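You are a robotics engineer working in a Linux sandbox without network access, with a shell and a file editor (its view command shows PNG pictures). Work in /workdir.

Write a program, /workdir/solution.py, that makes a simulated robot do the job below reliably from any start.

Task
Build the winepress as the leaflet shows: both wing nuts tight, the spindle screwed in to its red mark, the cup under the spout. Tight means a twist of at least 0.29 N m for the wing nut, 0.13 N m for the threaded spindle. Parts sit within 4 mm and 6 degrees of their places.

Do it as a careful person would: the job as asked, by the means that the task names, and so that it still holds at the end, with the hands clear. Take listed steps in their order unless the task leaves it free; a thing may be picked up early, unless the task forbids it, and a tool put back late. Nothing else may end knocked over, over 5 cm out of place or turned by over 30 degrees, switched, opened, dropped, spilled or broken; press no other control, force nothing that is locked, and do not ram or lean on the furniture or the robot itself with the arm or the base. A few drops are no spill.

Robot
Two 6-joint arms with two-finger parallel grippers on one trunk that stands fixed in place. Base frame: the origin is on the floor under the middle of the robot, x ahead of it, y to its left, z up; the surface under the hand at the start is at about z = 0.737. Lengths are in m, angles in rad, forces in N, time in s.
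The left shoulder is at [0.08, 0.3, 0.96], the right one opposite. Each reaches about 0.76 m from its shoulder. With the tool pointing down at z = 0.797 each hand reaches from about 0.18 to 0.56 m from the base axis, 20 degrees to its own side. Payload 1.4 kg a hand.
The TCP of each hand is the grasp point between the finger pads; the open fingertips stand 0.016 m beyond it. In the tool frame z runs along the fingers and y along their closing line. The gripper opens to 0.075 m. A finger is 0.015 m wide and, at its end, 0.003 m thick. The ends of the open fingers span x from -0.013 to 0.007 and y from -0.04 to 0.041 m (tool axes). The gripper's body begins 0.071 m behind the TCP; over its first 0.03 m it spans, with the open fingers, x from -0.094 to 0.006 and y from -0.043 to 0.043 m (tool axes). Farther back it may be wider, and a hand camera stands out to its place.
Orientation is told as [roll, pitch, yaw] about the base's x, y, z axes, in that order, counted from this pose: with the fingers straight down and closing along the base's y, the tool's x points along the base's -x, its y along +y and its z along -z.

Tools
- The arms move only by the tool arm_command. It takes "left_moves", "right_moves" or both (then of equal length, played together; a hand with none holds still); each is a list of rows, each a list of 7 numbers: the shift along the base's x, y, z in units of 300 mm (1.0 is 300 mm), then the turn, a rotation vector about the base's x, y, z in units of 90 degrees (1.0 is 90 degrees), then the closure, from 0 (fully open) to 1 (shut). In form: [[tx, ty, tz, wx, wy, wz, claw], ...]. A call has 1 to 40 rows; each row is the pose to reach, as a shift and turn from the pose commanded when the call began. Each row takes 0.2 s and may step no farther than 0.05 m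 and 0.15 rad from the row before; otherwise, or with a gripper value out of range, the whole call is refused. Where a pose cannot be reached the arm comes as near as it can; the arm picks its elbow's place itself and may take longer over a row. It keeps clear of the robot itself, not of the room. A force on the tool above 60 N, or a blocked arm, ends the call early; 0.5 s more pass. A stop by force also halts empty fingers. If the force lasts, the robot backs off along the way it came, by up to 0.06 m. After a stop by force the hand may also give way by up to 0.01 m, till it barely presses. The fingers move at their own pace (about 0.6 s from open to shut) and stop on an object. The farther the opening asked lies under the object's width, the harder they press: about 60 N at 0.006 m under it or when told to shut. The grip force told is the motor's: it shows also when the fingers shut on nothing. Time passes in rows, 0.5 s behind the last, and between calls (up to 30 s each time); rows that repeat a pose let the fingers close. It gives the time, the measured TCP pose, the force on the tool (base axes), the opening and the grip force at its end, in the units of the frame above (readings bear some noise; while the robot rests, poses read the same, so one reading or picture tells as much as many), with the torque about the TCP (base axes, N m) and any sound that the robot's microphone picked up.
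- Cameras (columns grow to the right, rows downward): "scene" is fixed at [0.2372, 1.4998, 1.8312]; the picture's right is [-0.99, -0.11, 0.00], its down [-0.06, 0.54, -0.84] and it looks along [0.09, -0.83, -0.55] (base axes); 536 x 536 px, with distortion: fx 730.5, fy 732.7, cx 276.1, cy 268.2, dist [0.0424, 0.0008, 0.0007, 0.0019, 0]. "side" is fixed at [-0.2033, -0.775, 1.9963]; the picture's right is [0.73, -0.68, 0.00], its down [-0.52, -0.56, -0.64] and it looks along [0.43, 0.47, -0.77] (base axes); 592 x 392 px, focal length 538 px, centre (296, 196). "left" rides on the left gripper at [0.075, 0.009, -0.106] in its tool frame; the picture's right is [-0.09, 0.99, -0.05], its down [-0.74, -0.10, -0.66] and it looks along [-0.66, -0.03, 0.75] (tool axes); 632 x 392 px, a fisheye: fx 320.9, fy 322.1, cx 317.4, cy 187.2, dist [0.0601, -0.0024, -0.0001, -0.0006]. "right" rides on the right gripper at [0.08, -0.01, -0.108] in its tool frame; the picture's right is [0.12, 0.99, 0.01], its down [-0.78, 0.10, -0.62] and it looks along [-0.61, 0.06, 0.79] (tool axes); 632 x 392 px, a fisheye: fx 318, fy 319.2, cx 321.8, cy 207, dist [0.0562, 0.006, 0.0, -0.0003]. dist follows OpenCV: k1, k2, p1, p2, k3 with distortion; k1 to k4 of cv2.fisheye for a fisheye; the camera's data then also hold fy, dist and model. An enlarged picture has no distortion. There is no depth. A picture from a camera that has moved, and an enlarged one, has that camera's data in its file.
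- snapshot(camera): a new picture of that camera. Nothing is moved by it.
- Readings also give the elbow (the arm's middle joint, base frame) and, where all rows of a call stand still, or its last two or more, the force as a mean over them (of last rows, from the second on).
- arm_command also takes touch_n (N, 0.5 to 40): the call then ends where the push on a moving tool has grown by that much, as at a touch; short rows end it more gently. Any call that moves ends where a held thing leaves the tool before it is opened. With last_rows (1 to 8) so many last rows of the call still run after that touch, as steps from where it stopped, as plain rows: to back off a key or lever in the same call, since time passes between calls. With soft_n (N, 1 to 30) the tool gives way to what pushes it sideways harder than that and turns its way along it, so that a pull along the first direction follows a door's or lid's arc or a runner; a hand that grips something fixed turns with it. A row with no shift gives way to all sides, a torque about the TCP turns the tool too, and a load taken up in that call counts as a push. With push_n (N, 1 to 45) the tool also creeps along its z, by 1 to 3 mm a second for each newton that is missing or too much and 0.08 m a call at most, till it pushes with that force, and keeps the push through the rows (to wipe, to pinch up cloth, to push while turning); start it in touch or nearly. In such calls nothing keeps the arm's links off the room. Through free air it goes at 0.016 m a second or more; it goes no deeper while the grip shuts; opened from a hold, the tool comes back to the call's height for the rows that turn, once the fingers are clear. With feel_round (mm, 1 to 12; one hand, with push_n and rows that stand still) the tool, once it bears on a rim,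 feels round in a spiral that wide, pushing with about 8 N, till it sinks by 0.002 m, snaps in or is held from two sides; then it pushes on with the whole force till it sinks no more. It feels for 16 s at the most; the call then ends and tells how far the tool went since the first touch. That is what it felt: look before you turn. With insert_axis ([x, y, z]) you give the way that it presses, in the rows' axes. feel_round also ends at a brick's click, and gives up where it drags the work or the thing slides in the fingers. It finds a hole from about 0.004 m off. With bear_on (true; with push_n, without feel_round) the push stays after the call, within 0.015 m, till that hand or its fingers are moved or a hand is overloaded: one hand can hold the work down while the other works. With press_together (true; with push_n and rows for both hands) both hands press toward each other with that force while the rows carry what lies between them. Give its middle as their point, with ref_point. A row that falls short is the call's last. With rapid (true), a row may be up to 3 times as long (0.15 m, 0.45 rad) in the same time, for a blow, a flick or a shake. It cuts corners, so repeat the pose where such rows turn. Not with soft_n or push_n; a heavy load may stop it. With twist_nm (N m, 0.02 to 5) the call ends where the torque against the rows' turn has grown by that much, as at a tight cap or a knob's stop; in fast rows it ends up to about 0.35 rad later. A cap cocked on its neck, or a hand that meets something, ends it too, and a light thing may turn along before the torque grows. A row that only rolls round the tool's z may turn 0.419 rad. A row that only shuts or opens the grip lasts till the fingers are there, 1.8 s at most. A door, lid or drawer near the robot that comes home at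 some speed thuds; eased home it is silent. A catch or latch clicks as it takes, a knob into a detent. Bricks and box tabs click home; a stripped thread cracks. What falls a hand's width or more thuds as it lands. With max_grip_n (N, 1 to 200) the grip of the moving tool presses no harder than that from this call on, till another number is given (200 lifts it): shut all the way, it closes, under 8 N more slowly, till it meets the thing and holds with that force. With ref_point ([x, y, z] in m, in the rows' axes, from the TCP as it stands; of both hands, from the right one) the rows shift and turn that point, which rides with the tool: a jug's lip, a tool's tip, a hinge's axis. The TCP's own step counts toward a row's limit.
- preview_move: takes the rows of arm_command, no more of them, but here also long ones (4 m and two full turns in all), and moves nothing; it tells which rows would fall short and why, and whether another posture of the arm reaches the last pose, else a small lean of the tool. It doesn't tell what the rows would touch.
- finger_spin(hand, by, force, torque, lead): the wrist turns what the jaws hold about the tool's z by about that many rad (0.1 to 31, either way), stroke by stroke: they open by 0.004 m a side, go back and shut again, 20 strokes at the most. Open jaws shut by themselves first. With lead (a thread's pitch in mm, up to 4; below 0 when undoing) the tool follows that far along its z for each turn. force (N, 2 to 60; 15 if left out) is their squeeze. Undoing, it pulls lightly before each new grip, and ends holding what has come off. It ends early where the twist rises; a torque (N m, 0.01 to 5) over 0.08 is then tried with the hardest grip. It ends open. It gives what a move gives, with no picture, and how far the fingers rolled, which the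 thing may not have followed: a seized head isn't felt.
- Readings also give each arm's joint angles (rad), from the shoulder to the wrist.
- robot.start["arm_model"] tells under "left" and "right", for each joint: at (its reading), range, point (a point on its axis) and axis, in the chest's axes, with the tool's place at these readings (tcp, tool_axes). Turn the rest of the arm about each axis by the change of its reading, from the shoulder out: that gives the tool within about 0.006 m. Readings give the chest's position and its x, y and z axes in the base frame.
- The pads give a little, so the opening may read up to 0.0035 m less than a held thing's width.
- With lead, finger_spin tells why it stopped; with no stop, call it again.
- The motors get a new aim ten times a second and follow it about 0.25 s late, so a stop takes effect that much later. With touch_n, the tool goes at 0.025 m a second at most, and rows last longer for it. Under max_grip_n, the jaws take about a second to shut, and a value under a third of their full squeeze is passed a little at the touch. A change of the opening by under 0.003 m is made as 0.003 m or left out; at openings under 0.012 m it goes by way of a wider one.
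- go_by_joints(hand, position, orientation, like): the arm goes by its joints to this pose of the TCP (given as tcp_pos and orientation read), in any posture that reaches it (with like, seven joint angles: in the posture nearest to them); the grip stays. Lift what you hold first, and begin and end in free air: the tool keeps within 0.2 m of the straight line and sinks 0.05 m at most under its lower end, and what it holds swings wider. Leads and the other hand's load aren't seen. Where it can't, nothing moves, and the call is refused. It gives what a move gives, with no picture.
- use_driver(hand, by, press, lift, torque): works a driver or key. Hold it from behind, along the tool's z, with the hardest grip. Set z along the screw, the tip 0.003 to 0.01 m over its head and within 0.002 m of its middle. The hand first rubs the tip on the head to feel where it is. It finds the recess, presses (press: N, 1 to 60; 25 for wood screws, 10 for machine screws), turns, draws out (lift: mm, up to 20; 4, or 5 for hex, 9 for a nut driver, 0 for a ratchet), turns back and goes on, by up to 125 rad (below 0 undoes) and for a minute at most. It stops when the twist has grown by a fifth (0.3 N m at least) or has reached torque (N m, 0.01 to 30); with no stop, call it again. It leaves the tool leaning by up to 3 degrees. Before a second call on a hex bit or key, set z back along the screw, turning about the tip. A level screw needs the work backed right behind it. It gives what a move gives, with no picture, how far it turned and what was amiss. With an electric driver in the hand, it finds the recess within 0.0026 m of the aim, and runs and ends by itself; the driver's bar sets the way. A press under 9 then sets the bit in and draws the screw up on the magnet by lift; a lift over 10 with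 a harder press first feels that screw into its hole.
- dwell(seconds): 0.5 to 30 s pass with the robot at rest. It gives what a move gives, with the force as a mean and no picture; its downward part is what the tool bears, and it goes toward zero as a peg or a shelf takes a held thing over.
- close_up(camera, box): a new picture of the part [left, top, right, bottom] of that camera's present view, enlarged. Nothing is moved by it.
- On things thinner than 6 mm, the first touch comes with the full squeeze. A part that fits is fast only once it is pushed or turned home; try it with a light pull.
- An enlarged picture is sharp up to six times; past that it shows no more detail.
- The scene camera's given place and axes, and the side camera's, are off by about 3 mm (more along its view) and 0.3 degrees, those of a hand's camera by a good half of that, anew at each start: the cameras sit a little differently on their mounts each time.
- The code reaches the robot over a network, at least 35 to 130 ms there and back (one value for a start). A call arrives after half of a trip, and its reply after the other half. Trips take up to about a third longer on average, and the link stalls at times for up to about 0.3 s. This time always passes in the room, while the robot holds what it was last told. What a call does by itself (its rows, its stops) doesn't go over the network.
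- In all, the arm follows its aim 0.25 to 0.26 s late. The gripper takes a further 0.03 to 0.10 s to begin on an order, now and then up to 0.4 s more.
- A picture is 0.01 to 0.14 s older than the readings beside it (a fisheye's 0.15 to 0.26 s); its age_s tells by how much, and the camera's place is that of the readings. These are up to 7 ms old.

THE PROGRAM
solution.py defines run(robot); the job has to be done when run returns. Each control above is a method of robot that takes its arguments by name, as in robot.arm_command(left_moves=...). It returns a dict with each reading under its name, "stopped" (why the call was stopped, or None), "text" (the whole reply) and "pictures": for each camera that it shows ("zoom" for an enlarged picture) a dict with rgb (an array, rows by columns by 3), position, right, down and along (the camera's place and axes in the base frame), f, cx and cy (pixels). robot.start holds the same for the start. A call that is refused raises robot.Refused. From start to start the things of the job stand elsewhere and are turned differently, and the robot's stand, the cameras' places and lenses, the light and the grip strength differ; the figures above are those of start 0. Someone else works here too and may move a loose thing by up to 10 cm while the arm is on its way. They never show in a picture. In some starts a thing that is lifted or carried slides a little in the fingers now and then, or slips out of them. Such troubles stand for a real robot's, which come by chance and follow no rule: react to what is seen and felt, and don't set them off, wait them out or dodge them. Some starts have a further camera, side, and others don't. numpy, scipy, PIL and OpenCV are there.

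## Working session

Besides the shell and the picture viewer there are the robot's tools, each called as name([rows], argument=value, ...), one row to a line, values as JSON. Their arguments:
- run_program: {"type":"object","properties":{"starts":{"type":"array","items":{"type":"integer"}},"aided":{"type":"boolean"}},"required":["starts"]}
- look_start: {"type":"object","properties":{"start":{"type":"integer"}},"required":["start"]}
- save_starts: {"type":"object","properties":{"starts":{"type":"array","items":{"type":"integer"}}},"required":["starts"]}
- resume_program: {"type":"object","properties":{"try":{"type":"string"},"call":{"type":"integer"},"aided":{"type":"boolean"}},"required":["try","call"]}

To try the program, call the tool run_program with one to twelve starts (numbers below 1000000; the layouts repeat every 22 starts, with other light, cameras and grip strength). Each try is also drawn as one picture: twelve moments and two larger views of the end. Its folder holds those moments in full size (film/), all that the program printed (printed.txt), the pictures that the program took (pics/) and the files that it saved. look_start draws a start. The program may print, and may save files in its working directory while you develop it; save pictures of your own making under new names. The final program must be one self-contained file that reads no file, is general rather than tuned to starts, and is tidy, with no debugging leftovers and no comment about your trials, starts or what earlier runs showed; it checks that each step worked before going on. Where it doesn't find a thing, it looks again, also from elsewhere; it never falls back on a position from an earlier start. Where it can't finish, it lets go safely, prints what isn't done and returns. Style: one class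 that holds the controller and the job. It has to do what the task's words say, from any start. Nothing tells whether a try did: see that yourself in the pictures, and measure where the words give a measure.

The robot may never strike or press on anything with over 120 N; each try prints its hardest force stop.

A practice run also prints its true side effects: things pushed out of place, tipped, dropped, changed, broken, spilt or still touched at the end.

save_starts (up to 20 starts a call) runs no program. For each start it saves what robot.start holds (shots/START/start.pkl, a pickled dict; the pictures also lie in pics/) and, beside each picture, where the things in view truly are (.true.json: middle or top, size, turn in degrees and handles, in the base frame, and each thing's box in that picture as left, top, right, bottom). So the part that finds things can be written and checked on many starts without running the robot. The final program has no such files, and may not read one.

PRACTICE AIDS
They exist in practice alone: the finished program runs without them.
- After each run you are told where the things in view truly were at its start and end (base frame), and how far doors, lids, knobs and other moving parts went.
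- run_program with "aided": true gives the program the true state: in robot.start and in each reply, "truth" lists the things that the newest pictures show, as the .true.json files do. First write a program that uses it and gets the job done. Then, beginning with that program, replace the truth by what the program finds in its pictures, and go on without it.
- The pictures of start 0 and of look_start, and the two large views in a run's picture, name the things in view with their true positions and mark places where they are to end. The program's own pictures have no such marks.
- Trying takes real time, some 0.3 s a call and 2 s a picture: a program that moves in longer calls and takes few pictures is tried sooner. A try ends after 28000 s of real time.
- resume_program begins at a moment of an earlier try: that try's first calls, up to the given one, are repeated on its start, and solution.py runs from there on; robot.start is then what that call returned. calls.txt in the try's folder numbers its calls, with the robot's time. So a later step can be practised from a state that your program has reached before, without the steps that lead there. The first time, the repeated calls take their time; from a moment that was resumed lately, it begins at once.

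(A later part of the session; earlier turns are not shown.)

```bash
cd /workdir && cat src/70_handling.py
```

```text
    # ------------------------------------------------------------ choosing how to hold a part

    def ways_to_hold(self, part, path, seated=False, among=None, as_held=False):
        """For each arm and grip that can take the part through the poses of a path: the least strain, and the part's turn."""
        found, saved = {}, (part.parent, part.local)
        threaded = seated and part.name in THREADS
        for angle in np.linspace(0, 2 * PI, 24 if threaded else TURNS.get(part.name, 2), endpoint=False):
            frames = [frame @ turn(z=angle) for frame in path]
            part.parent, part.local = None, frames[-1]
            for arm, grip in itertools.product(self.arms, GRIPS[part.name]) if among is None else among:
                stages = frames[:-1] + [shifted(frames[-1], seated * grip.above * MM * UP)]
                stages += [frames[-1] @ turn(z=-FIRST_TURN)] * threaded
                holds = [inv(saved[1])] if as_held else [grip.tool(self.scale, pivot) for pivot in sorted({0, seated * grip.pivot})]
                tools = [stage @ hold for hold in holds for stage in stages]
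                strain = self.strain(arm, tools, grip.opening(self.scale, 3 if seated else 4.5), [part] * seated)
                strain += grip.cost + 0.4 * self.mishaps[arm, grip]
                if strain < found.get((arm, grip), [math.inf])[0]:
                    found[arm, grip] = strain, turn(z=angle)
        part.parent, part.local = saved
        return found

    def ways_to_lift(self, part, frame, among=None):
        return self.ways_to_hold(part, [shifted(frame, 0.025 * UP), frame], among=among)

    def ways_to_seat(self, part, path, held_by=None):
        among = held_by and [(held_by, held_by.grip)]
        return self.ways_to_hold(part, [shifted(path[0].pose, 0.01 * UP), path[-1].pose], True, among, bool(held_by))

    def plan(self, parts, ends):
        """The easiest move that takes one of the parts to its seat in one of the ways that serve there."""
        return min([Move(strain + ends[way][0], *way, part, part.pose @ spin, ends[way][1]) for part in parts
                    for way, (strain, spin) in self.ways_to_lift(part, part.pose, ends).items()], default=Move())

    def free_spots(self, part, like, lean=0.0):
        """Random poses in which the part could be laid on the table: as is usual or as in the given one, but for a lean."""
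        flats = list(rests(part.name, self.scale, True))
        if part.name != "stave":
            flats = [flats[0], min(flats, key=lambda rest: abs(rest[2, 2] - like[2, 2]))]
        points = np.c_[self.random.uniform(self.bounds[0] + 0.035, [0.1, self.bounds[1, 1]], (1500, 2)), np.zeros(1500)]
        for point in carry(self.press.pose, points):
            first, second = [turn(z=angle) for angle in self.random.uniform(0, 2 * PI, 2)]
            frame = pose(point) @ first @ turn(x=lean) @ second @ self.random.choice(flats)
            skin = part.skin(frame)
            if (abs(point[1]) < 0.5 and carry(inv(self.press.pose), skin)[:, 0].min() > self.bounds[0, 0]
                    and self.gaps(skin, [part, self.table]).min() > 0.018):
                yield shifted(frame, bool(lean) * (point[2] - skin[:, 2].min()) * UP)

    def some(self, ways):
        """A few of each arm's ways to hold a part, drawn by lot; the easier ones more often."""
        drawn = sorted(ways, key=lambda way: ways[way][0] ** 2 * self.random.random())
        return [way for arm in self.arms for way in [way for way in drawn if way[0] is arm][:5]]

    def stopover(self, part, starts, ends):
        """A move that lays the part down elsewhere; at best where it can be taken up in one of the ways of the ends."""
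        moves, serving = [], 0
        for spot in itertools.islice(self.free_spots(part, part.pose), 1200 // TURNS.get(part.name, 2)):
            onward = [strain + ends[way][0] for way, (strain, _) in self.ways_to_lift(part, spot, self.some(ends)).items()]
            for way, (strain, spin) in self.ways_to_lift(part, spot, self.some(starts) * bool(onward or not serving)).items():
                cost = strain + starts[way][0] + min(onward, default=20) + 2 * norm(spot[:3, 3] - part.at)
                moves.append(Move(cost, *way, part, part.pose @ starts[way][1], spot @ spin))
                serving += bool(onward)
            if serving > 40:
                break
        return min(moves, default=Move())

    def handover(self, part, starts, ends):
        """A move that holds the part up for the other arm to take it over in one of the ways of the ends."""
        moves = []
        for _ in range(800 // TURNS.get(part.name, 2)):
            spot = pose(self.random.uniform((0.35, -0.3, 0.9), (0.6, 0.3, 1.05))) @ turn(z=self.random.uniform(0, 2 * PI))
            if self.gaps(part.skin(spot), [part]).min() < 0.04:
                continue
            gives, takes = [self.ways_to_lift(part, spot, self.some(ways)) for ways in (starts, ends)]
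            for give, take in itertools.product(gives, takes):
                first, second = [way[0].solve(spot @ ways[way][1] @ way[1].tool(self.scale)) for way, ways in ((give, gives), (take, takes))]
                apart = give[0].apart(take[0].balls(second, 0.04), first) if give[0] is not take[0] else 0
                if apart > 0.035:
                    cost = starts[give][0] + gives[give][0] + takes[take][0] + ends[take][0] + 0.1 / apart
                    then = Move(cost, *take, part, spot @ takes[take][1], ends[take][1])
                    moves.append(Move(cost, *give, part, part.pose @ starts[give][1], spot @ gives[give][1], then))
        return min(moves, default=Move())

    def detour(self, part, ends):
        """The easiest move after which a part that cannot go straight to its seat can be held anew."""
        exact, rough = [list(itertools.product(self.arms, grips)) for grips in (GRIPS[part.name], rough_grips(part))]
        starts, move = self.ways_to_lift(part, part.pose, exact + rough), Move()
        for enough in np.linspace(3.5, 9, 12):
            if starts and ends and move.strain > enough:
                move = min(move, self.stopover(part, starts, ends))
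                if move.strain > 6 and "ring" in part.name:
                    move = min(move, self.handover(part, starts, ends))
        if starts and ends and move.strain > 20:  # it takes two stops: the first is where new grips open up
            fresh = {way: [9 + 3 * all(arm is not way[0] for arm, _ in ends)] for way in exact if way not in starts}
            move = min(move, *[self.stopover(part, starts, fresh) for _ in range(2)])
        return move

    # ------------------------------------------------------------ taking parts up and laying them down

    def in_hand(self, arm, loose=1.0):
        """Covariance of the held part's pose between the fingers."""
        pivot = np.clip(0.2 / arm.held.radius, 3, 10)
        return spread(np.array([2, 1.5, 2]) * loose, np.array([0.4, 1, 0.4]) * pivot * loose, inv(arm.held.local) @ pose(0.008 * UP))

    def sight(self, arm, part, doubt):
        """Finds a part, with what it stands in, within some millimetres of where it was last seen."""
        base, doubts = part.parent if part.parent in self.things else part, {part: spread(0.3, 0.8)}
        group, views, other = [base] + [thing for thing in self.things if thing.parent is base], [self.shoot(arm)], self.other(arm)
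        if other.held:
            doubts[part] = self.in_hand(other, doubt / 5)
            views.append(self.shoot(other))
        elif base is not self.press:
            doubts[base] = level_spread(base, doubt, doubt / len(group) ** 0.5)
        marks = [thing for thing in self.things if thing in (self.press, *group) and thing not in doubts]
        if self.look(views, doubts, marks, doubt * MM, 0.55) < 0.42 - 0.05 * min(2, self.missed(part)):
            self.misses.append((part.name, part.middle))
            part.attach(other.hand if other.held else None)
            raise Failed(f"the {part.name} is not where it was")

    def way_in(self, arm, tool):
        """The direction from which the hand comes to a pose: from behind and above, more steeply where room is short."""
        ways = [unit(UP - share * tool[:3, 2]) for share in (1, 0.6, 0.3, 0)]
        return next((way for way in ways if self.strain(arm, [shifted(tool, 0.05 * way)], arm.opening) < math.inf), ways[0])

    def pick(self, move, lift=0.03):
        """Takes a part up and sees how it sits in the hand."""
        arm, grip, part = move.arm, move.grip, move.part
        part.local = part.local @ turn(z=heading((inv(part.pose) @ move.start)[:3, 0]))
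        arm.grip, tool = grip, grip.tool(self.scale)
        openings = [grip.opening(self.scale, spare) for spare in (grip.spare, 6, 5, 4)]
        roomy = (wide for wide in openings if self.strain(arm, [part.pose @ tool], wide + MM, [part]) < math.inf)
        self.set_jaws(arm, next(roomy, openings[-1]))
        self.note("jaws", round((arm.opening - openings[0]) / MM)) if arm.opening < openings[0] - 1.5 * MM else None
        back = self.way_in(arm, part.pose @ tool)
        self.travel(arm, shifted(part.pose @ tool, 0.05 * back))
        self.sight(arm, part, 5)
        self.settle(arm, shifted(part.pose @ tool, 0.025 * back), 2 * MM, 1)
        self.sight(arm, part, 2.5)
        goal = part.pose @ tool
        lowered = carry(goal, arm.hand.shape.corners * MM) - np.arange(0.25, 12, 0.5)[:, None, None] * MM * UP
        spare = 0.5 * MM * np.cumprod(self.gaps(lowered, [part]).min(1) > 0).sum()
        if grip.sink:  # the fingers' lowest corners go down to what the part lies on, right under the point that is gripped
            lean = np.clip(7 * goal[2, 0], -3.5, 3.5) * MM * unit(goal[:3, 0] * [1, 1, 0])
            goal = shifted(goal, lean - min(spare - 1.5 * MM, grip.sink * MM) * UP)
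        self.settle(arm, goal, 1.2 * MM, 3)
        if norm(arm.lag) > 0.005:
            raise Failed(f"the fingers do not get around the {part.name}")
        if spare < grip.sink * MM:
            self.slide(arm, shifted(goal, -3 * MM * UP), 0.002)
        local = inv(arm.hand.pose) @ part.pose
        exact = grip.rough is None
        self.open(arm, exact * grip.width * self.scale - 0.01)
        self.note("closed", round(arm.opening / MM, 1), round(grip.width * self.scale / MM, 1), tw(offset(arm.hand.pose, part.pose @ tool)))
        if not (-4.5 * MM < arm.opening - grip.width * self.scale < 4.5 * MM if exact else arm.grips):
            raise Failed(f"the {part.name} is not properly between the fingers")
        slotted = part.name == "stave" and part.parent is self.press
        part.parent, part.local, arm.held, arm.lay = arm.hand, local, part, move.start
        if self.other(arm).held:
            self.release(self.other(arm), 8)
            self.rest(self.other(arm))
        if slotted:
            self.draw_out(arm)
        else:
            self.slide(arm, shifted(arm.hand.pose, lift * UP), 0.007)
        arm.trim(0.6)
        if exact and self.look([self.shoot(arm)], {part: self.in_hand(arm)}, reach=0.008) < 0.3:
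            raise Failed(f"the {part.name} is not seen in the hand")
        self.note("in hand", tw(offset(np.eye(4), part.local @ tool)))

    def wiggle(self, arm, tool, phase, rise=0.0):
        """Takes the held part once round a small circle about a pose of the hand, turning it to and fro."""
        axis, swing = carry(tool, arm.held.local[:3, 3]), 0.0018 / arm.held.radius
        tools = [shifted(swung(tool, axis, swing * math.sin(angle + phase)), rot(angle * UP) @ [0.0015, 0, rise * angle / (2 * PI)])
                 for angle in np.linspace(0, 2 * PI, 8)]
        self.play(arm, map(arm.solve, tools + [shifted(tool, rise * UP)]))

    def draw_out(self, arm):
        """Wiggles the held stave out of its slot; if the foot ring comes along, both are set down again."""
        stave, start = arm.held, arm.hand.pose
        for turns in range(4):
            self.wiggle(arm, shifted(start, 0.004 * turns * UP), 2 * turns, 0.004)
        self.slide(arm, shifted(start, 0.028 * UP), 0.005)
        if self.look([self.shoot(arm)], {}, self.fitted("foot ring") + [self.press], sure=0.4) < 0.32:
            self.slide(arm, start, 0.003)
            self.release(arm)
            stave.attach(self.press)
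            raise Failed("the stave sticks in its slot")

    def hand_for(self, arm, frame):
        """The hand's pose that puts the held part at the frame."""
        return frame @ inv(arm.held.local)

    def release(self, arm, spare=4):
        """Lets go of the held part and backs off."""
        if norm(arm.lag) > 0.002:  # the arm first stops pressing
            self.play(arm, [arm.joints])
        if arm.held.parent is arm.hand:
            arm.held.attach(None)
        opening, arm.held, arm.grip = arm.grip.opening(self.scale, spare), None, None
        self.open(arm, opening)
        self.back_off(arm)

    def back_off(self, arm):
        self.slide(arm, shifted(arm.hand.pose, 0.025 * unit(UP - arm.hand.pose[:3, 2])), 0.008)

    def touchdown(self, arm, frame):
        """The hand's pose that sets the held part on the table at a frame, as nearly as its turn in the fingers allows."""
        planned, part = frame @ arm.grip.tool(self.scale), arm.held
        for share in (1, 0.75, 0.5, 0.25, 0):
            tool = nudged(planned, share * offset(planned, self.hand_for(arm, frame)))
            tool = shifted(tool, (self.table.at[2] - part.skin(tool @ part.local)[:, 2].min()) * UP)
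            if self.feasible(arm, tool):
                return tool
        return planned

    def lay_down(self, arm, frame):
        """Lays the held part on the table."""
        part = arm.held
        self.travel(arm, shifted(self.touchdown(arm, frame), 0.025 * UP))
        self.look([self.shoot(arm)], {part: self.in_hand(arm, 0.6)} if arm.grip.rough is None else {}, [self.press])
        tool = self.touchdown(arm, frame)
        self.settle(arm, shifted(tool, 0.008 * UP), 1.5 * MM, 2)
        self.slide(arm, shifted(tool, -0.004 * UP), 0.002)
        self.release(arm, 8)
        part.local = shifted(frame, (part.at - frame[:3, 3]) * [1, 1, 0])

    def lay_aside(self, arm):
        """Lays the held part back where it lay, or else nearby.

        If its grip does not let it lie flat, it stays in the hand for another try; after that it is laid down edge first."""
        part, back = arm.held, [arm.lay] * int(arm.lay[2, 3] < self.table.at[2] + 0.015)
        for lean in (0, 9 * DEG, 16 * DEG, 22 * DEG)[:self.mishaps[arm, arm.grip]]:
            ways = ((spot, self.ways_to_lift(part, spot, [(arm, arm.grip)]))
                    for spot in itertools.chain(back, self.free_spots(part, arm.lay, lean)))
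            moves = (Move(strain + 3 * norm(spot[:3, 3] - part.at), end=spot @ spin)
                     for spot, way in ways for strain, spin in way.values())
            move = min(itertools.islice(moves, 30), default=None)
            if move:
                self.lay_down(arm, move.end)
                break

    def draw_near(self, ring):
        """Hooks the fingertips into a ring that cannot be gripped where it lies, and draws it toward the robot."""
        moves = []
        for arm, tilt, roll, slant in itertools.product(self.arms, range(36, 61, 4), (-1, -0.5, 0, 0.5, 1), np.linspace(-0.8, 0.8, 9)):
            azimuth = heading(ring.at - arm.base)
            way = -rot((azimuth + slant) * UP)[:, 0]
            tip = ring.point(ring.shape.high * UP) + 36 * self.scale * way + 0.003 * UP
            tool = tool_pose(tip, azimuth, tilt * DEG) @ pose(-0.016 * UP) @ turn(z=roll)
            skin = np.vstack([ring.skin(shifted(ring.pose, far * way)) for far in (0.025, 0.05)])
            room = self.gaps(skin, [ring, self.table]).min()
            strain = self.strain(arm, [shifted(tool, far * way - 0.008 * UP) for far in (0, 0.05)], 0, [ring])
            moves.append(Move(strain + 2 * abs(slant) + 0.03 * tilt - 150 * min(room, 0.015), arm, start=tool, end=shifted(tool, 0.055 * way)))
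        move = min(moves)
        if move.strain == math.inf:
            raise Failed(f"the {ring.name} is out of reach")
        self.set_jaws(move.arm, 0)
        self.travel(move.arm, shifted(move.start @ pose(-0.02 * UP), 0.02 * UP))
        self.sight(move.arm, ring, 5)
        self.settle(move.arm, move.start, 2 * MM, 2)
        for tool, height in ((move.start, -0.011), (move.end, -0.011), (move.end, 0.02)):
            self.slide(move.arm, shifted(tool, height * UP), 0.005)
        ring.local = shifted(ring.local, 0.9 * (move.end - move.start)[:3, 3])

    def loose(self, name):
        """The parts of that name that are next in line: strays on the press, then those in the rack, then other strays."""
        parts = [part for part in self.named(name) if part.parent is not self.press or name not in COUNTS]
        if not parts:
            raise Failed(f"no {name} is found")
        return ([part for part in parts if norm((part.middle - self.press.at)[:2]) < 0.11]
                or [part for part in parts if part.parent] or parts)

    def fetch(self, parts, path):
        """Takes up one of the parts in a way that serves for its path into the press, if need be by way of other places."""
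        name, ends = parts[0].name, self.ways_to_seat(parts[0], path)
        for arm in self.arms:
            if arm.held and (arm, arm.grip) in ends:
                return Move(0, arm, arm.grip, arm.held, end=ends[arm, arm.grip][1])
        if name in ROUGH and not parts[0].parent:
            parts = [self.look_closer(self.plan(parts, ends).part or parts[0])]
        for stops in range(5):
            move, detour = self.plan(parts, ends), Move()
            if move.strain > 3.5 + 3 * stops:
                detour = next((each for each in (self.detour(part, ends) for part in parts) if each.arm), detour)
            self.note("plan", name, *[f"{m.strain:.1f} {m.arm.name} {m.grip.azimuth} {m.grip.tilt} {m.grip.above};" if m.arm else "-;" for m in (move, detour)])
            if move < detour:
                self.pick(move)
                for _, spin in self.ways_to_seat(move.part, path, move.arm).values():
                    move.end = spin
                return move
            if detour.then:
                self.pick(detour)
                self.travel(detour.arm, self.hand_for(detour.arm, detour.end))
                self.look([self.shoot(detour.arm)], {detour.part: self.in_hand(detour.arm)}, [self.press])
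                self.settle(detour.arm, self.hand_for(detour.arm, detour.end), 2 * MM, 2)
                self.pick(detour.then)
                return detour.then
            if detour.arm:
                self.pick(detour)
                self.lay_down(detour.arm, detour.end)
            elif ends and "ring" in name:
                self.draw_near(parts[0])
            else:
                break
            parts = [self.look_closer(detour.part or parts[0])]
        self.daring = min(self.daring + 0.1, 0.3)
        raise Failed(f"no way to take the {name} to its place")
```

```bash
cd /workdir && cat src/75_placing.py src/90_job.py
```

```text
    # ------------------------------------------------------------ putting parts in place

    def watch(self, arm, points, tools):
        """Places the other arm's camera to see the points with this hand at its first pose, and clear of all of them."""
        other, middle, best = self.other(arm), np.mean(points, 0), (-math.inf, None)
        working, *swept = [arm.balls(arm.solve(tool), arm.opening) for tool in [*tools, arm.hand.pose]]
        own = unit((tools[0] @ arm.mount)[:3, 3] - middle)
        poses = [other.hand.pose] + [other.stance(middle, -other.side * azimuth * DEG, dip * DEG, far)
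                                     for azimuth in range(0, 121, 15) for dip in range(6, 55, 12) for far in (0.32, 0.38, 0.45)]
        for hand in poses:
            camera, strain = hand @ other.mount, self.strain(other, [hand], other.opening)
            local, rays = carry(inv(camera), points), unit(points - camera[:3, 3])
            if strain < math.inf:
                scene = [thing for thing in self.things if thing is not arm.held] + [Body("hand", other.hand.shape, hand)]
                seen = cast(scene, camera[:3, 3], rays)[0] > norm(local, axis=1) - 0.012
                seen &= other.camera.inside(other.camera.lens(local), 15)
                seen &= np.all(norm(np.cross(rays[:, None], working[:, :3] - camera[:3, 3]), axis=-1) > working[:, 3], 1)
                joints = other.solve(hand)
                apart = min(other.apart(np.vstack([working, *swept]), joints) - 0.09,
                            self.gaps(other.balls(joints, other.opening)).min(), 0.03)
                score = (3 * seen.mean() + norm(np.cross(own, rays[0])) - 0.3 * strain + 60 * apart
                         - 2 * norm(local[0]) + 0.5 * (hand is poses[0]))
                best = max(best, (score, hand), key=lambda entry: entry[0])
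        if best[1] is not poses[0]:
            self.travel(other, best[1])
            self.get_bearings(other)

    def inspect(self, arm, doubts, reach=0.004, sure=0.42):
        """Fits a part at the press, and what else is in doubt, to enlarged views from both hands; tells how well."""
        part = next(iter(doubts))
        views = [self.shoot(each, part.middle - 0.01 * UP, part.radius + 0.025) for each in (arm, self.other(arm))]
        marks = [thing for thing in self.fitted("foot ring") + self.fitted("beam") + [self.press] if thing not in doubts]
        return self.look(views, doubts, marks, reach, sure)

    def line_up(self, arm, gate, onward):
        """Brings the held part, by sight, to just above a frame on its path; tells whether it got near."""
        part, base = arm.held, gate.parent
        within = 0.7 * MM + 0.005 * part.radius
        for attempt in range(6):
            doubts = {part: self.in_hand(arm, 0.25 if attempt else 0.6)}
            if base is not self.press:
                doubts[base] = level_spread(base, 0.5, 0.3, 0.05)
            if self.inspect(arm, doubts, 0.003 if attempt else 0.006) < 0.25:
                raise Failed(f"the {part.name} is not seen in the hand")
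            goal = shifted(gate.pose, 0.003 * UP)
            error = offset(part.pose, goal)
            self.note("line up", tw(error))
            tools = [self.hand_for(arm, frame) for frame in (goal, shifted(onward.pose, 0.004 * UP))]
            if norm(error[3:]) > 0.5 or not all(self.feasible(arm, tool, 0.0055) for tool in tools):
                raise Failed(f"the {part.name} has turned in the fingers")
            miss = math.hypot(*error[:2], 0.4 * error[2], 0.5 * part.radius * norm(error[3:]))
            if miss < within * (1 + 0.15 * attempt):
                break
            if error[2] > 0.003 and norm(error[:2]) > 0.002:  # too low to go sideways
                self.settle(arm, shifted(arm.hand.pose, error[2] * UP), 2 * MM, 2)
            self.settle(arm, tools[0], 0.8 * within)
        return miss < 0.005

    def seek(self, arm, gate):
        """Lowers the held part past a frame at which it may catch, feeling about if it does; tells whether it passed."""
        part = arm.held
        aim = self.hand_for(arm, shifted(gate.pose, -0.0065 * UP))
        self.slide(arm, aim, 0.0015)
        for attempt in range(7):
            if attempt % 2 or 0.004 < gate.at[2] - part.at[2] < 0.0052:
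                self.inspect(arm, {part: self.in_hand(arm, 0.4)})
            error = part.at - gate.at
            self.note("seek", tw(offset(gate.pose, part.pose)), arm.force)
            if error[2] < -0.004 or norm(error[:2]) > 0.0035:
                return error[2] < -0.004
            aim = shifted(aim, -0.6 * error * [1, 1, 0] - 0.0005 * UP)
            self.wiggle(arm, aim, 2 * attempt)
        return False

    def misplacement(self, part, seat):
        """The shift and turn from a seat to a part, less the turns that do not matter."""
        yaw = heading((inv(seat.pose) @ part.pose)[:3, 0])
        return offset(seat.pose, part.pose @ turn(z=wrap(yaw, PI) * (part.name in ("foot ring", "beam")) - yaw))

    def sits(self, part, seat, aside=3.2, above=2.5):
        """Whether a part is at its seat, or at most so many millimetres beside and above it."""
        error = self.misplacement(part, seat)
        self.note("seat", tw(error)) if norm(error[:3]) < 0.03 else None
        return norm(error[:2]) < aside * MM and -0.01 < error[2] < above * MM and norm(error[3:]) < 5.5 * DEG

    def nearly_at(self, part, frame, within):
        """Whether a part is so near to a frame of its path that it can go there straight."""
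        error = self.misplacement(part, frame)
        return norm(error[:2]) + part.radius * norm(error[3:]) < within and abs(error[2]) < within / 3

    def lower(self, arm, path):
        """Takes the held part from above its path down to its seat at the path's end."""
        part, seat, above = arm.held, path[-1], arm.grip.above
        loose, threaded = part.name in LOOSE_FITS, part.name in THREADS
        # A part that fits loosely is lined up once more and set down lightly, for a push would make it skid.
        heights = max(above - 1, 1.2) - np.array([1, 0]) if loose else [above - 4]
        path = path[:-1] + [Body("gate", None, shifted(seat.local, z * MM * UP), seat.parent) for z in heights]
        above = FOOT_HEIGHT - 2 if part.name == "plate" else above + (2.6 if loose or threaded else 4.5)
        for attempt in range(6):
            for gate, onward in zip(path, path[1:]):
                drop = gate.at[2] - onward.at[2]
                if not self.line_up(arm, gate, onward) or drop > 0.004 and not self.seek(arm, gate):
                    break
                short = 0.0 if onward is path[-1] else 0.003 + 0.05 * drop
                tool = self.hand_for(arm, shifted(onward.pose, short * UP))
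                self.slide(arm, tool, 0.003 + 0.04 * drop)
            else:
                self.settle(arm, tool, 1.3 * MM, 2 * loose)
                self.inspect(arm, {part: self.in_hand(arm, 0.4)})
                aside = LOOSE_FITS[part.name] + 0.3 * attempt if loose else 5
                if self.sits(part, seat, aside, above) and (not threaded or self.start_thread(arm, seat)):
                    return
            path = path[path.index(gate):]
            self.slide(arm, self.hand_for(arm, shifted(gate.pose, (0.005 if drop > 0 else 0.003) * UP)), 0.003)
        raise Failed(f"the {part.name} does not go into its place")

    def put(self, arm, path):
        """Puts the held part into the press along a path of frames, lets go and sees that it sits."""
        part, seat, threaded = arm.held, path[-1], arm.held.name in THREADS
        afar = not self.nearly_at(part, path[0], 0.036)
        start = self.hand_for(arm, shifted(path[0].pose, 0.014 * UP)) if afar else arm.hand.pose
        end = self.hand_for(arm, shifted(seat.pose, arm.grip.above * MM * UP))
        tools = [start, end, swung(end, seat.at, -FIRST_TURN * threaded)]
        if afar:
            if not all(self.feasible(arm, tool) for tool in tools):
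                raise Failed(f"the {part.name} sits askew in the fingers")
            self.travel(arm, start)
        skin, droop = part.skin(path[0].pose), arm.droop
        self.watch(arm, np.r_[[path[0].at], skin[::len(skin) // 12 + 1]], tools)
        try:
            self.lower(arm, path)
        except Failed:
            arm.droop = droop
            self.play(arm, [arm.joints] * 2)
            if not arm.held:
                self.back_off(arm)
                raise
            # A plate that is through the top ring stays, for it would take the ring along on its way out.
            if part.name != "plate" or part.at[2] > self.fitted("top ring")[0].at[2] - 0.01:
                self.slide(arm, start, 0.006)
                raise
        if threaded:
            part.attach(self.press)
            self.release(arm, 15)
        else:
            self.release(arm, 8 if part.name == "cup" else 4)
            part.local = shifted(part.pose, (seat.at - part.at) * UP)
            if self.inspect(arm, {part: spread(2, 2)}, 0.006) < 0.3 or not self.sits(part, seat):
                raise Failed(f"the {part.name} does not sit in its place")

    def retake(self, part, path):
        """Takes hold of a loosely fitting part that stands nearly on its path; returns the move and the rest of the path."""
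        rest = next((path[k:] for k in reversed(range(len(path))) if self.nearly_at(part, path[k], 0.023)), [])
        if not rest or part.name not in LOOSE_FITS or any(arm.held for arm in self.arms):
            return None
        part.parent, part.local = None, nudged(rest[0].pose, self.misplacement(part, rest[0]))
        ways = self.ways_to_hold(part, [part.pose, rest[-1].pose], True)
        move = min([Move(strain, *way, part, part.pose @ spin, spin) for way, (strain, spin) in ways.items()], default=None)
        if move:
            self.pick(move, 0.003)
        return move and (move, rest)
    # ------------------------------------------------------------ the job

    def install(self, parts, *path):
        """Puts one of the parts into the press along a path of frames, unless one sits there already; returns that part."""
        seat = path[-1]
        part = next((part for part in parts if self.sits(part, seat, 3.2 + 4 * self.daring)), None)
        if not part:
            move, path = self.retake(parts[0], path) or (self.fetch(parts, path), path)
            self.put(move.arm, [Body("gate", None, gate.local @ move.end, gate.parent) for gate in path])
            part = move.part
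        part.attach(self.press)
        if part.name not in THREADS:
            play = np.array([1, 1, 0, 0, 0, 1]) * (part.name not in ("beam", "stave"))
            part.local = inv(self.press.pose) @ nudged(seat.pose, play * self.misplacement(part, seat))
        return part

    def fitted(self, name):
        return [part for part in self.named(name) if part.parent is self.press]

    def set_foot_ring(self):
        self.install(self.loose("foot ring"), *[self.press.spot(0, 0, z, PI / 2) for z in (STUD_TOP, CONE_TOP, TRAY_TOP)])

    def set_stave(self, number):
        """Fills a slot, the far ones first; if that takes a grip for which the rack leaves no room, by way of a nearer slot."""
        foot = self.fitted("foot ring")[0]
        slot, *others = [[foot.spot(*slot_frame(k)[:2, 3], z, k * 36 * DEG) for z in (FOOT_HEIGHT, SLOT_FLOOR)]
                         for k in (5, 4, 6, 3, 7, 2, 8, 1, 9, 0)[number:]]
        if self.standing_in(slot):
            return
        parked = [stave for other in others for stave in self.standing_in(other)]
        staves = parked if len(parked) == 1 else self.loose("stave")
        ends = self.ways_to_seat(staves[0], slot)
        least, relay = self.plan(staves, ends).strain, None
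        for other in others * bool(least > 3.5 and not parked):
            onward = self.ways_to_lift(staves[0], other[1].pose, ends)
            if onward:
                strain = (min(onward[way][0] + ends[way][0] for way in onward)
                          + self.plan(staves, self.ways_to_seat(staves[0], other)).strain)
                least, relay = (strain, other) if strain < least else (least, relay)
        self.install([self.install(staves, *relay)] if relay else staves, *slot)

    def standing_in(self, slot):
        """The stave in a slot, as a list; it is taken to stand square there."""
        staves = [stave for stave in self.named("stave") if norm(stave.middle - slot[1].point(stave.shape.middle)) < 0.006]
        for stave in staves:
            stave.parent, stave.local = self.press, inv(self.press.pose) @ slot[1].pose
        return staves

    def set_top_ring(self):
        self.install(self.loose("top ring"), *[self.press.spot(0, 0, z, PI / 2) for z in (STAVE_TOP, STAVE_TOP - GROOVE)])

    def set_plate(self):
        """Lowers the plate through both rings, and sees whether it has pushed the upper one aside."""
        top, foot = self.fitted("top ring")[0], self.fitted("foot ring")[0]
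        self.install(self.loose("plate"), top.spot(0, 0, TOP_HEIGHT), foot.spot(0, 0, FOOT_HEIGHT), self.press.spot(0, 0, TRAY_TOP, PI / 2))
        self.inspect(self.arms[0], {top: level_spread(top, 1.5, 0.3, 0.05)})

    def set_beam(self):
        self.install(self.loose("beam"), *[self.press.spot(0, 0, z, PI / 2) for z in (STUD_TOP, SHOULDER)])

    def set_screw(self, name, y, top, taken, home):
        """Starts a threaded part, unless it is on its thread already, and screws it home."""
        top, taken, home = [self.press.spot(0, y, z) for z in (top, taken, home)]
        started = [part for part in self.named(name) if part.parent in (None, self.press) and self.on_thread(part, top)]
        part = started[0] if started else self.install(self.loose(name), top, taken)
        if part not in self.tight:
            self.tighten(part, home)

    def set_nut(self, side):
        self.set_screw("wing nut", side * POST_Y, STUD_TOP, STUD_TOP - 6, SHOULDER + BEAM_HEIGHT)

    def set_spindle(self):
        bush = SHOULDER + BUSH_TOP
        self.set_screw("spindle", 0, bush, bush - 10, bush - RED_MARK)

    def set_cup(self):
        self.install(self.loose("cup"), *[self.press.spot(x, 0, BOARD_TOP) for x in (CUP_X - 24, CUP_X)])

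    def steps(self):
        return [("find the parts", self.survey), ("set the foot ring", self.set_foot_ring),
                *[(f"set stave {k + 1}", functools.partial(self.set_stave, k)) for k in range(10)],
                ("look over the staves", self.survey), ("set the top ring", self.set_top_ring),
                ("set the plate", self.set_plate), ("keep the top ring centred", self.set_top_ring), ("set the beam", self.set_beam),
                ("tighten the left wing nut", lambda: self.set_nut(1)), ("tighten the right wing nut", lambda: self.set_nut(-1)),
                ("screw in the spindle", self.set_spindle), ("set the cup", self.set_cup),
                ("look over the finished press", self.survey)]

    def withdraw(self):
        """Lays down what a hand holds, and takes both hands clear."""
        for arm in sorted(self.arms, key=lambda arm: (bool(arm.held), arm.hand.at[2])):
            self.mishaps[arm, arm.grip] += 1
            if arm.held:
                self.lay_aside(arm)
            elif arm.grips or arm.squeeze > 3:
                self.open(arm, arm.opening + 0.014)
            self.rest(arm, 0.4)
            if not arm.held:
                arm.grip = None
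                arm.anchor()

    def build(self):
        """Takes the steps in their order; after a setback it withdraws, looks over the table and tries again."""
        steps, number, setbacks, upset = self.steps(), 0, collections.Counter(), False
        while number < len(steps) and setbacks[number] < 8:
            what, step = steps[number]
            try:
                if upset:
                    self.withdraw()
                    if step != self.survey:
                        self.survey()
                step()
                self.note("DONE", what)
                number, upset, self.daring = number + 1, False, 0.0
            except Exception as trouble:  # whatever went wrong, a held part has to be laid down safely
                print(f"Trying to {what}: {trouble}.")
                if not isinstance(trouble, Failed): __import__("traceback").print_exc(file=__import__("sys").stdout)  # dev
                setbacks[number] += 1
                number, upset = (1, False) if isinstance(trouble, Undone) else (number, True)
        if steps[number:]:
            with contextlib.suppress(Failed, self.robot.Refused):
                self.withdraw()
            print("Not done: " + ", ".join(what for what, _ in steps[number:]) + ".")


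def run(robot):
    Builder(robot).build()
```

```bash
cd /workdir && cat src/50_motion.py
```

```text
# ---------------------------------------------------------------- the controller and the job

class Failed(Exception):
    """A step did not come out as it should."""


class Undone(Failed):
    """What an earlier step did holds no longer."""


@dataclasses.dataclass
class Move:
    """An arm takes a part, standing at a start pose, by a grip; the end is its next pose, or its turn at its seat."""
    strain: float = math.inf
    arm: Arm = None
    grip: Grip = None
    part: Body = None
    start: np.ndarray = None
    end: np.ndarray = None
    then: "Move" = None  # the other arm's move, if it takes the part over in the air

    def __lt__(self, other):
        return self.strain < other.strain


class Builder:
    """Finds the parts, moves the arms and builds the press."""

    REST = np.array([0.0, 0.0, 1.76, 1.38, 0.0, 0.0])  # high above the table, the camera looking down on it

    def __init__(self, robot):
        self.robot = robot
        self.arms = [Arm(name, robot.start) for name in ("left", "right")]
        self.press = Body("press", SHAPES["press"], pose((0.55, 0, 0.737)))
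        self.table = Body("table", SHAPES["table"], parent=self.press)
        self.trunk = Body("trunk", SHAPES["trunk"], pose(robot.start["chest position"]))
        self.things, self.scale = [self.press], MM
        self.bounds = BENCH * MM  # of the table top, in the press's x and y
        self.surveys = 0
        self.misses = []  # names and places of parts that were not there at a closer look
        self.mishaps = collections.Counter()  # how often each arm has had a setback with each grip
        self.daring = 0.0  # by what share the margins of room and reach are cut, where no way was found with them
        self.tight = []  # the parts that are screwed home
        self.random = np.random.default_rng(0)

    # ------------------------------------------------------------ moving

    def other(self, arm):
        return self.arms[arm is self.arms[0]]

    def play(self, arm, route):
        """Takes the arm through joint angles, a row each."""
        poses, stopped = arm.commands(route), ""
        while poses and not stopped:
            turns = [rotvec(command @ inv(arm.command)) for command in poses[:40]]
            count = next((k + 1 for k, vector in enumerate(turns) if norm(vector) > 2.7), len(turns))
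            rows = [[*(command - arm.command)[:3, 3] / 0.3, *vector / (PI / 2), arm.claw]
                    for command, vector in zip(poses[:count], turns)]
            reply = self.robot.arm_command(**{arm.name + "_moves": np.array(rows).tolist()})
            for each in self.arms:
                each.update(reply)
            arm.command, poses = poses[count - 1], poses[count:]
            stopped = reply["text"] if reply["stopped"] or "out of reach" in reply["text"] else ""
        if stopped and reply["stopped"]:  # both arms are now commanded to where they are
            for each in self.arms:
                each.command, each.aim = each.read, each.joints
        elif norm(arm.lag) < 0.006 and norm(arm.aim - arm.joints) < 0.12:
            stopped = ""
        elif stopped:
            arm.anchor()
        if arm.held and ("left the tool" in stopped or arm.grip.width > 5 and not arm.grips):
            lost, arm.held = arm.held, None
            lost.attach(None)  # it may be stuck here, or back where it lay
            self.things.append(Body(lost.name, lost.shape, arm.lay, scale=lost.scale))
            raise Failed(f"the {lost.name} slipped out of the fingers")
        if stopped and "left the tool" not in stopped:  # fingers that slide off a fixed part do no harm
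            raise Failed(f"the {arm.name} arm was stopped on its way")

    def slide(self, arm, goal, step=0.012):
        """Moves the hand straight to a pose, by about the given step a row."""
        self.play(arm, map(arm.solve, line(arm.place(arm.aim), goal, step) + [goal]))

    def settle(self, arm, goal, within=1.0 * MM, tries=4):
        """Brings the hand, or what it holds, to a pose in free air as exactly as the joints allow."""
        point, lever = (np.eye(4), 0.02) if arm.held is None else (arm.held.local, 0.5 * arm.held.radius)
        droop = arm.droop
        for _ in range(tries):
            error = offset(arm.hand.pose @ point, goal @ point)
            if math.hypot(norm(error[:3]), lever * norm(error[3:])) < within:
                break
            arm.trim(0.85 if norm(arm.lag) > 0.003 else 0.5)
            self.slide(arm, goal, 0.002 + 0.15 * norm(error[:3]))
            if norm(arm.force) > 22 and norm(arm.lag) > 0.003:
                arm.droop = droop
                raise Failed(f"the {arm.name} hand meets something")

    def open(self, arm, opening):
        arm.claw = claw_for(opening)
        self.play(arm, [arm.aim] * 2)

    # ------------------------------------------------------------ finding ways

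    def gaps(self, balls, ignore=()):
        """How far each ball or point is from the things, the table, the trunk and the walls at the table's far and right ends."""
        points, radii = balls[..., :3].reshape(-1, 3), balls[..., 3:].sum(-1).ravel()
        over = carry(inv(self.press.pose), points)[:, :2]
        gaps = np.minimum(over[:, 1] - self.bounds[0, 1], (self.bounds[1] + [0, 0.1] - over).min(1)) + 0.02
        for body in self.things + [self.table, self.trunk]:
            if body not in ignore:
                gaps = np.minimum(gaps, body.distance(points, radii + 0.03))
        return (gaps - radii).reshape(balls.shape[:-1])

    def clearance(self, arm, route):
        """For each set of joint angles: how near arm, hand and load come to anything else."""
        load = None if arm.held is None else arm.held.skin(arm.held.local)
        balls = np.array([arm.balls(joints, arm.opening, load) for joints in route])
        return np.minimum(self.gaps(balls, [arm.held]).min(1), self.other(arm).apart(balls) - 0.04).clip(None, 0.03)

    def strain(self, arm, tools, opening, ignore=()):
        """How awkward a series of hand poses is: infinite if one is out of reach or too near to something."""
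        route, slack = [], 1.0
        for tool in tools:
            route.append(arm.solve(tool))
            slack = min(slack, arm.slack(route[-1]) + 0.1 * self.daring)
            if slack < 0.04:
                return math.inf
        balls = np.array([arm.balls(joints, opening) for joints in route])
        wanted = np.clip(0.15 * norm(balls[0, :, :3] - tools[0][:3, 3], axis=1), 0.004, 0.02)
        room = min(1.0, (self.gaps(balls, ignore) / wanted).min() + self.daring)
        return 0.1 / slack + 0.3 / room + 0.2 * (route[0][0] ** 2 + route[0][4] ** 2) if room > 0.25 else math.inf

    def feasible(self, arm, tool, graze=0.0035):
        """Whether a hand that holds a part can just get to a pose."""
        joints = arm.solve(tool)
        return arm.slack(joints) > -0.04 and self.gaps(arm.balls(joints, arm.opening), [arm.held]).min() > -graze

    def escape(self, arm, joints):
        """Joint angles that lead in short steps from these into free air."""
        route, ways = [joints], unit(np.array([way for way in np.ndindex(3, 3, 3) if way != (1, 1, 1)]) - 1.0)
        room, count = self.clearance(arm, route)[0], 1
        ways = np.r_[ways, [-arm.forward(joints)[:3, 2]]]
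        while room < 0.027 and count < 6 and len(route) < 20:
            tool = arm.forward(route[-1])
            lines = [[arm.inverse(shifted(tool, 0.014 * (k + 1) * way)) for k in range(count)] for way in ways]
            rooms = self.clearance(arm, np.vstack(lines)).reshape(-1, count)
            free = (rooms.min(1) > min(room, 0.006) - 0.001) & [arm.slack(steps[-1]) > 0 for steps in lines]
            gains = (rooms[:, -1] - room + 0.002 * ways[:, 2]) * free
            if gains.max() > 0.0003:
                route, room, count = route + lines[gains.argmax()], rooms[gains.argmax(), -1], 1
            else:
                count += 2
        return route

    def route(self, arm, goal):
        """Joint angles, a row apart, that lead clear of everything to the goal's: as far as free air goes, and the rest."""
        out, back = self.escape(arm, arm.joints), self.escape(arm, goal)[::-1]
        ends = np.array([out[-1], back[0]])
        room = self.clearance(arm, ends) - 0.003
        above = np.c_[ends[:, 0], np.tile(self.REST[1:4], (2, 1)), ends[:, 4:]]
        for attempt in range(150):
            wild = min(1.0, attempt / 25)
            vias = ends + (above - ends) * self.random.uniform(0, wild, (2, 1))
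            vias[:, 1] -= self.random.uniform(0, 0.8 * wild, 2)
            vias += self.random.normal(0, 0.003 * attempt, (2, 6))
            route = arm.paced([ends[0], *np.clip(vias, *arm.limits.T), ends[1]])
            places = np.array([arm.forward(joints)[:3, 3] for joints in route])
            needed = np.min([room[end] + 0.15 * norm(places - places[end], axis=1) for end in (0, -1)], 0)
            if np.all(self.clearance(arm, route) >= np.minimum(needed, 0.025 - 0.00008 * attempt)):
                return out[1:] + route[1:], back[1:]
        raise Failed(f"no free way for the {arm.name} arm")

    def travel(self, arm, goal):
        """Takes the arm through free air to a pose, or to a set of joint angles; the other arm makes way if need be."""
        joints, other, load = goal if goal.ndim == 1 else arm.solve(goal), self.other(arm), arm.held
        if arm.slack(joints) < -0.1:
            raise Failed(f"a pose is out of the {arm.name} arm's reach")
        for attempt in range(3):
            if goal.ndim > 1 and not other.held and (attempt or other.apart(arm.balls(joints, arm.opening)) < 0.07):
                self.rest(other, 0.7)
            try:
                for leg in filter(None, self.route(arm, np.clip(joints, *arm.limits.T))):
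                    self.play(arm, leg + leg[-1:] * 3)
                    self.note("   leg", arm.lag / MM)
                    if norm(arm.lag) > 0.035 and norm(arm.force) > 12:
                        raise Failed(f"the {arm.name} arm is caught")
                    arm.trim(0.85 if norm(arm.lag) > 0.007 else 0.5)
                return
            except Failed as trouble:
                self.note("travel:", trouble)
                if attempt == 2 or arm.held is not load:
                    raise

    def set_jaws(self, arm, opening):
        """Takes the empty hand into free air and gives it an opening there."""
        self.play(arm, self.escape(arm, arm.joints)[1:])
        self.open(arm, opening)

    def rest(self, arm, swing=0.3):
        """Lifts the arm out of the way, swung outward by the given angle."""
        joints = self.REST + [arm.side * swing, 0, 0, 0, 0, 0]
        if norm(joints - arm.joints) > 0.1:
            self.travel(arm, joints)
```

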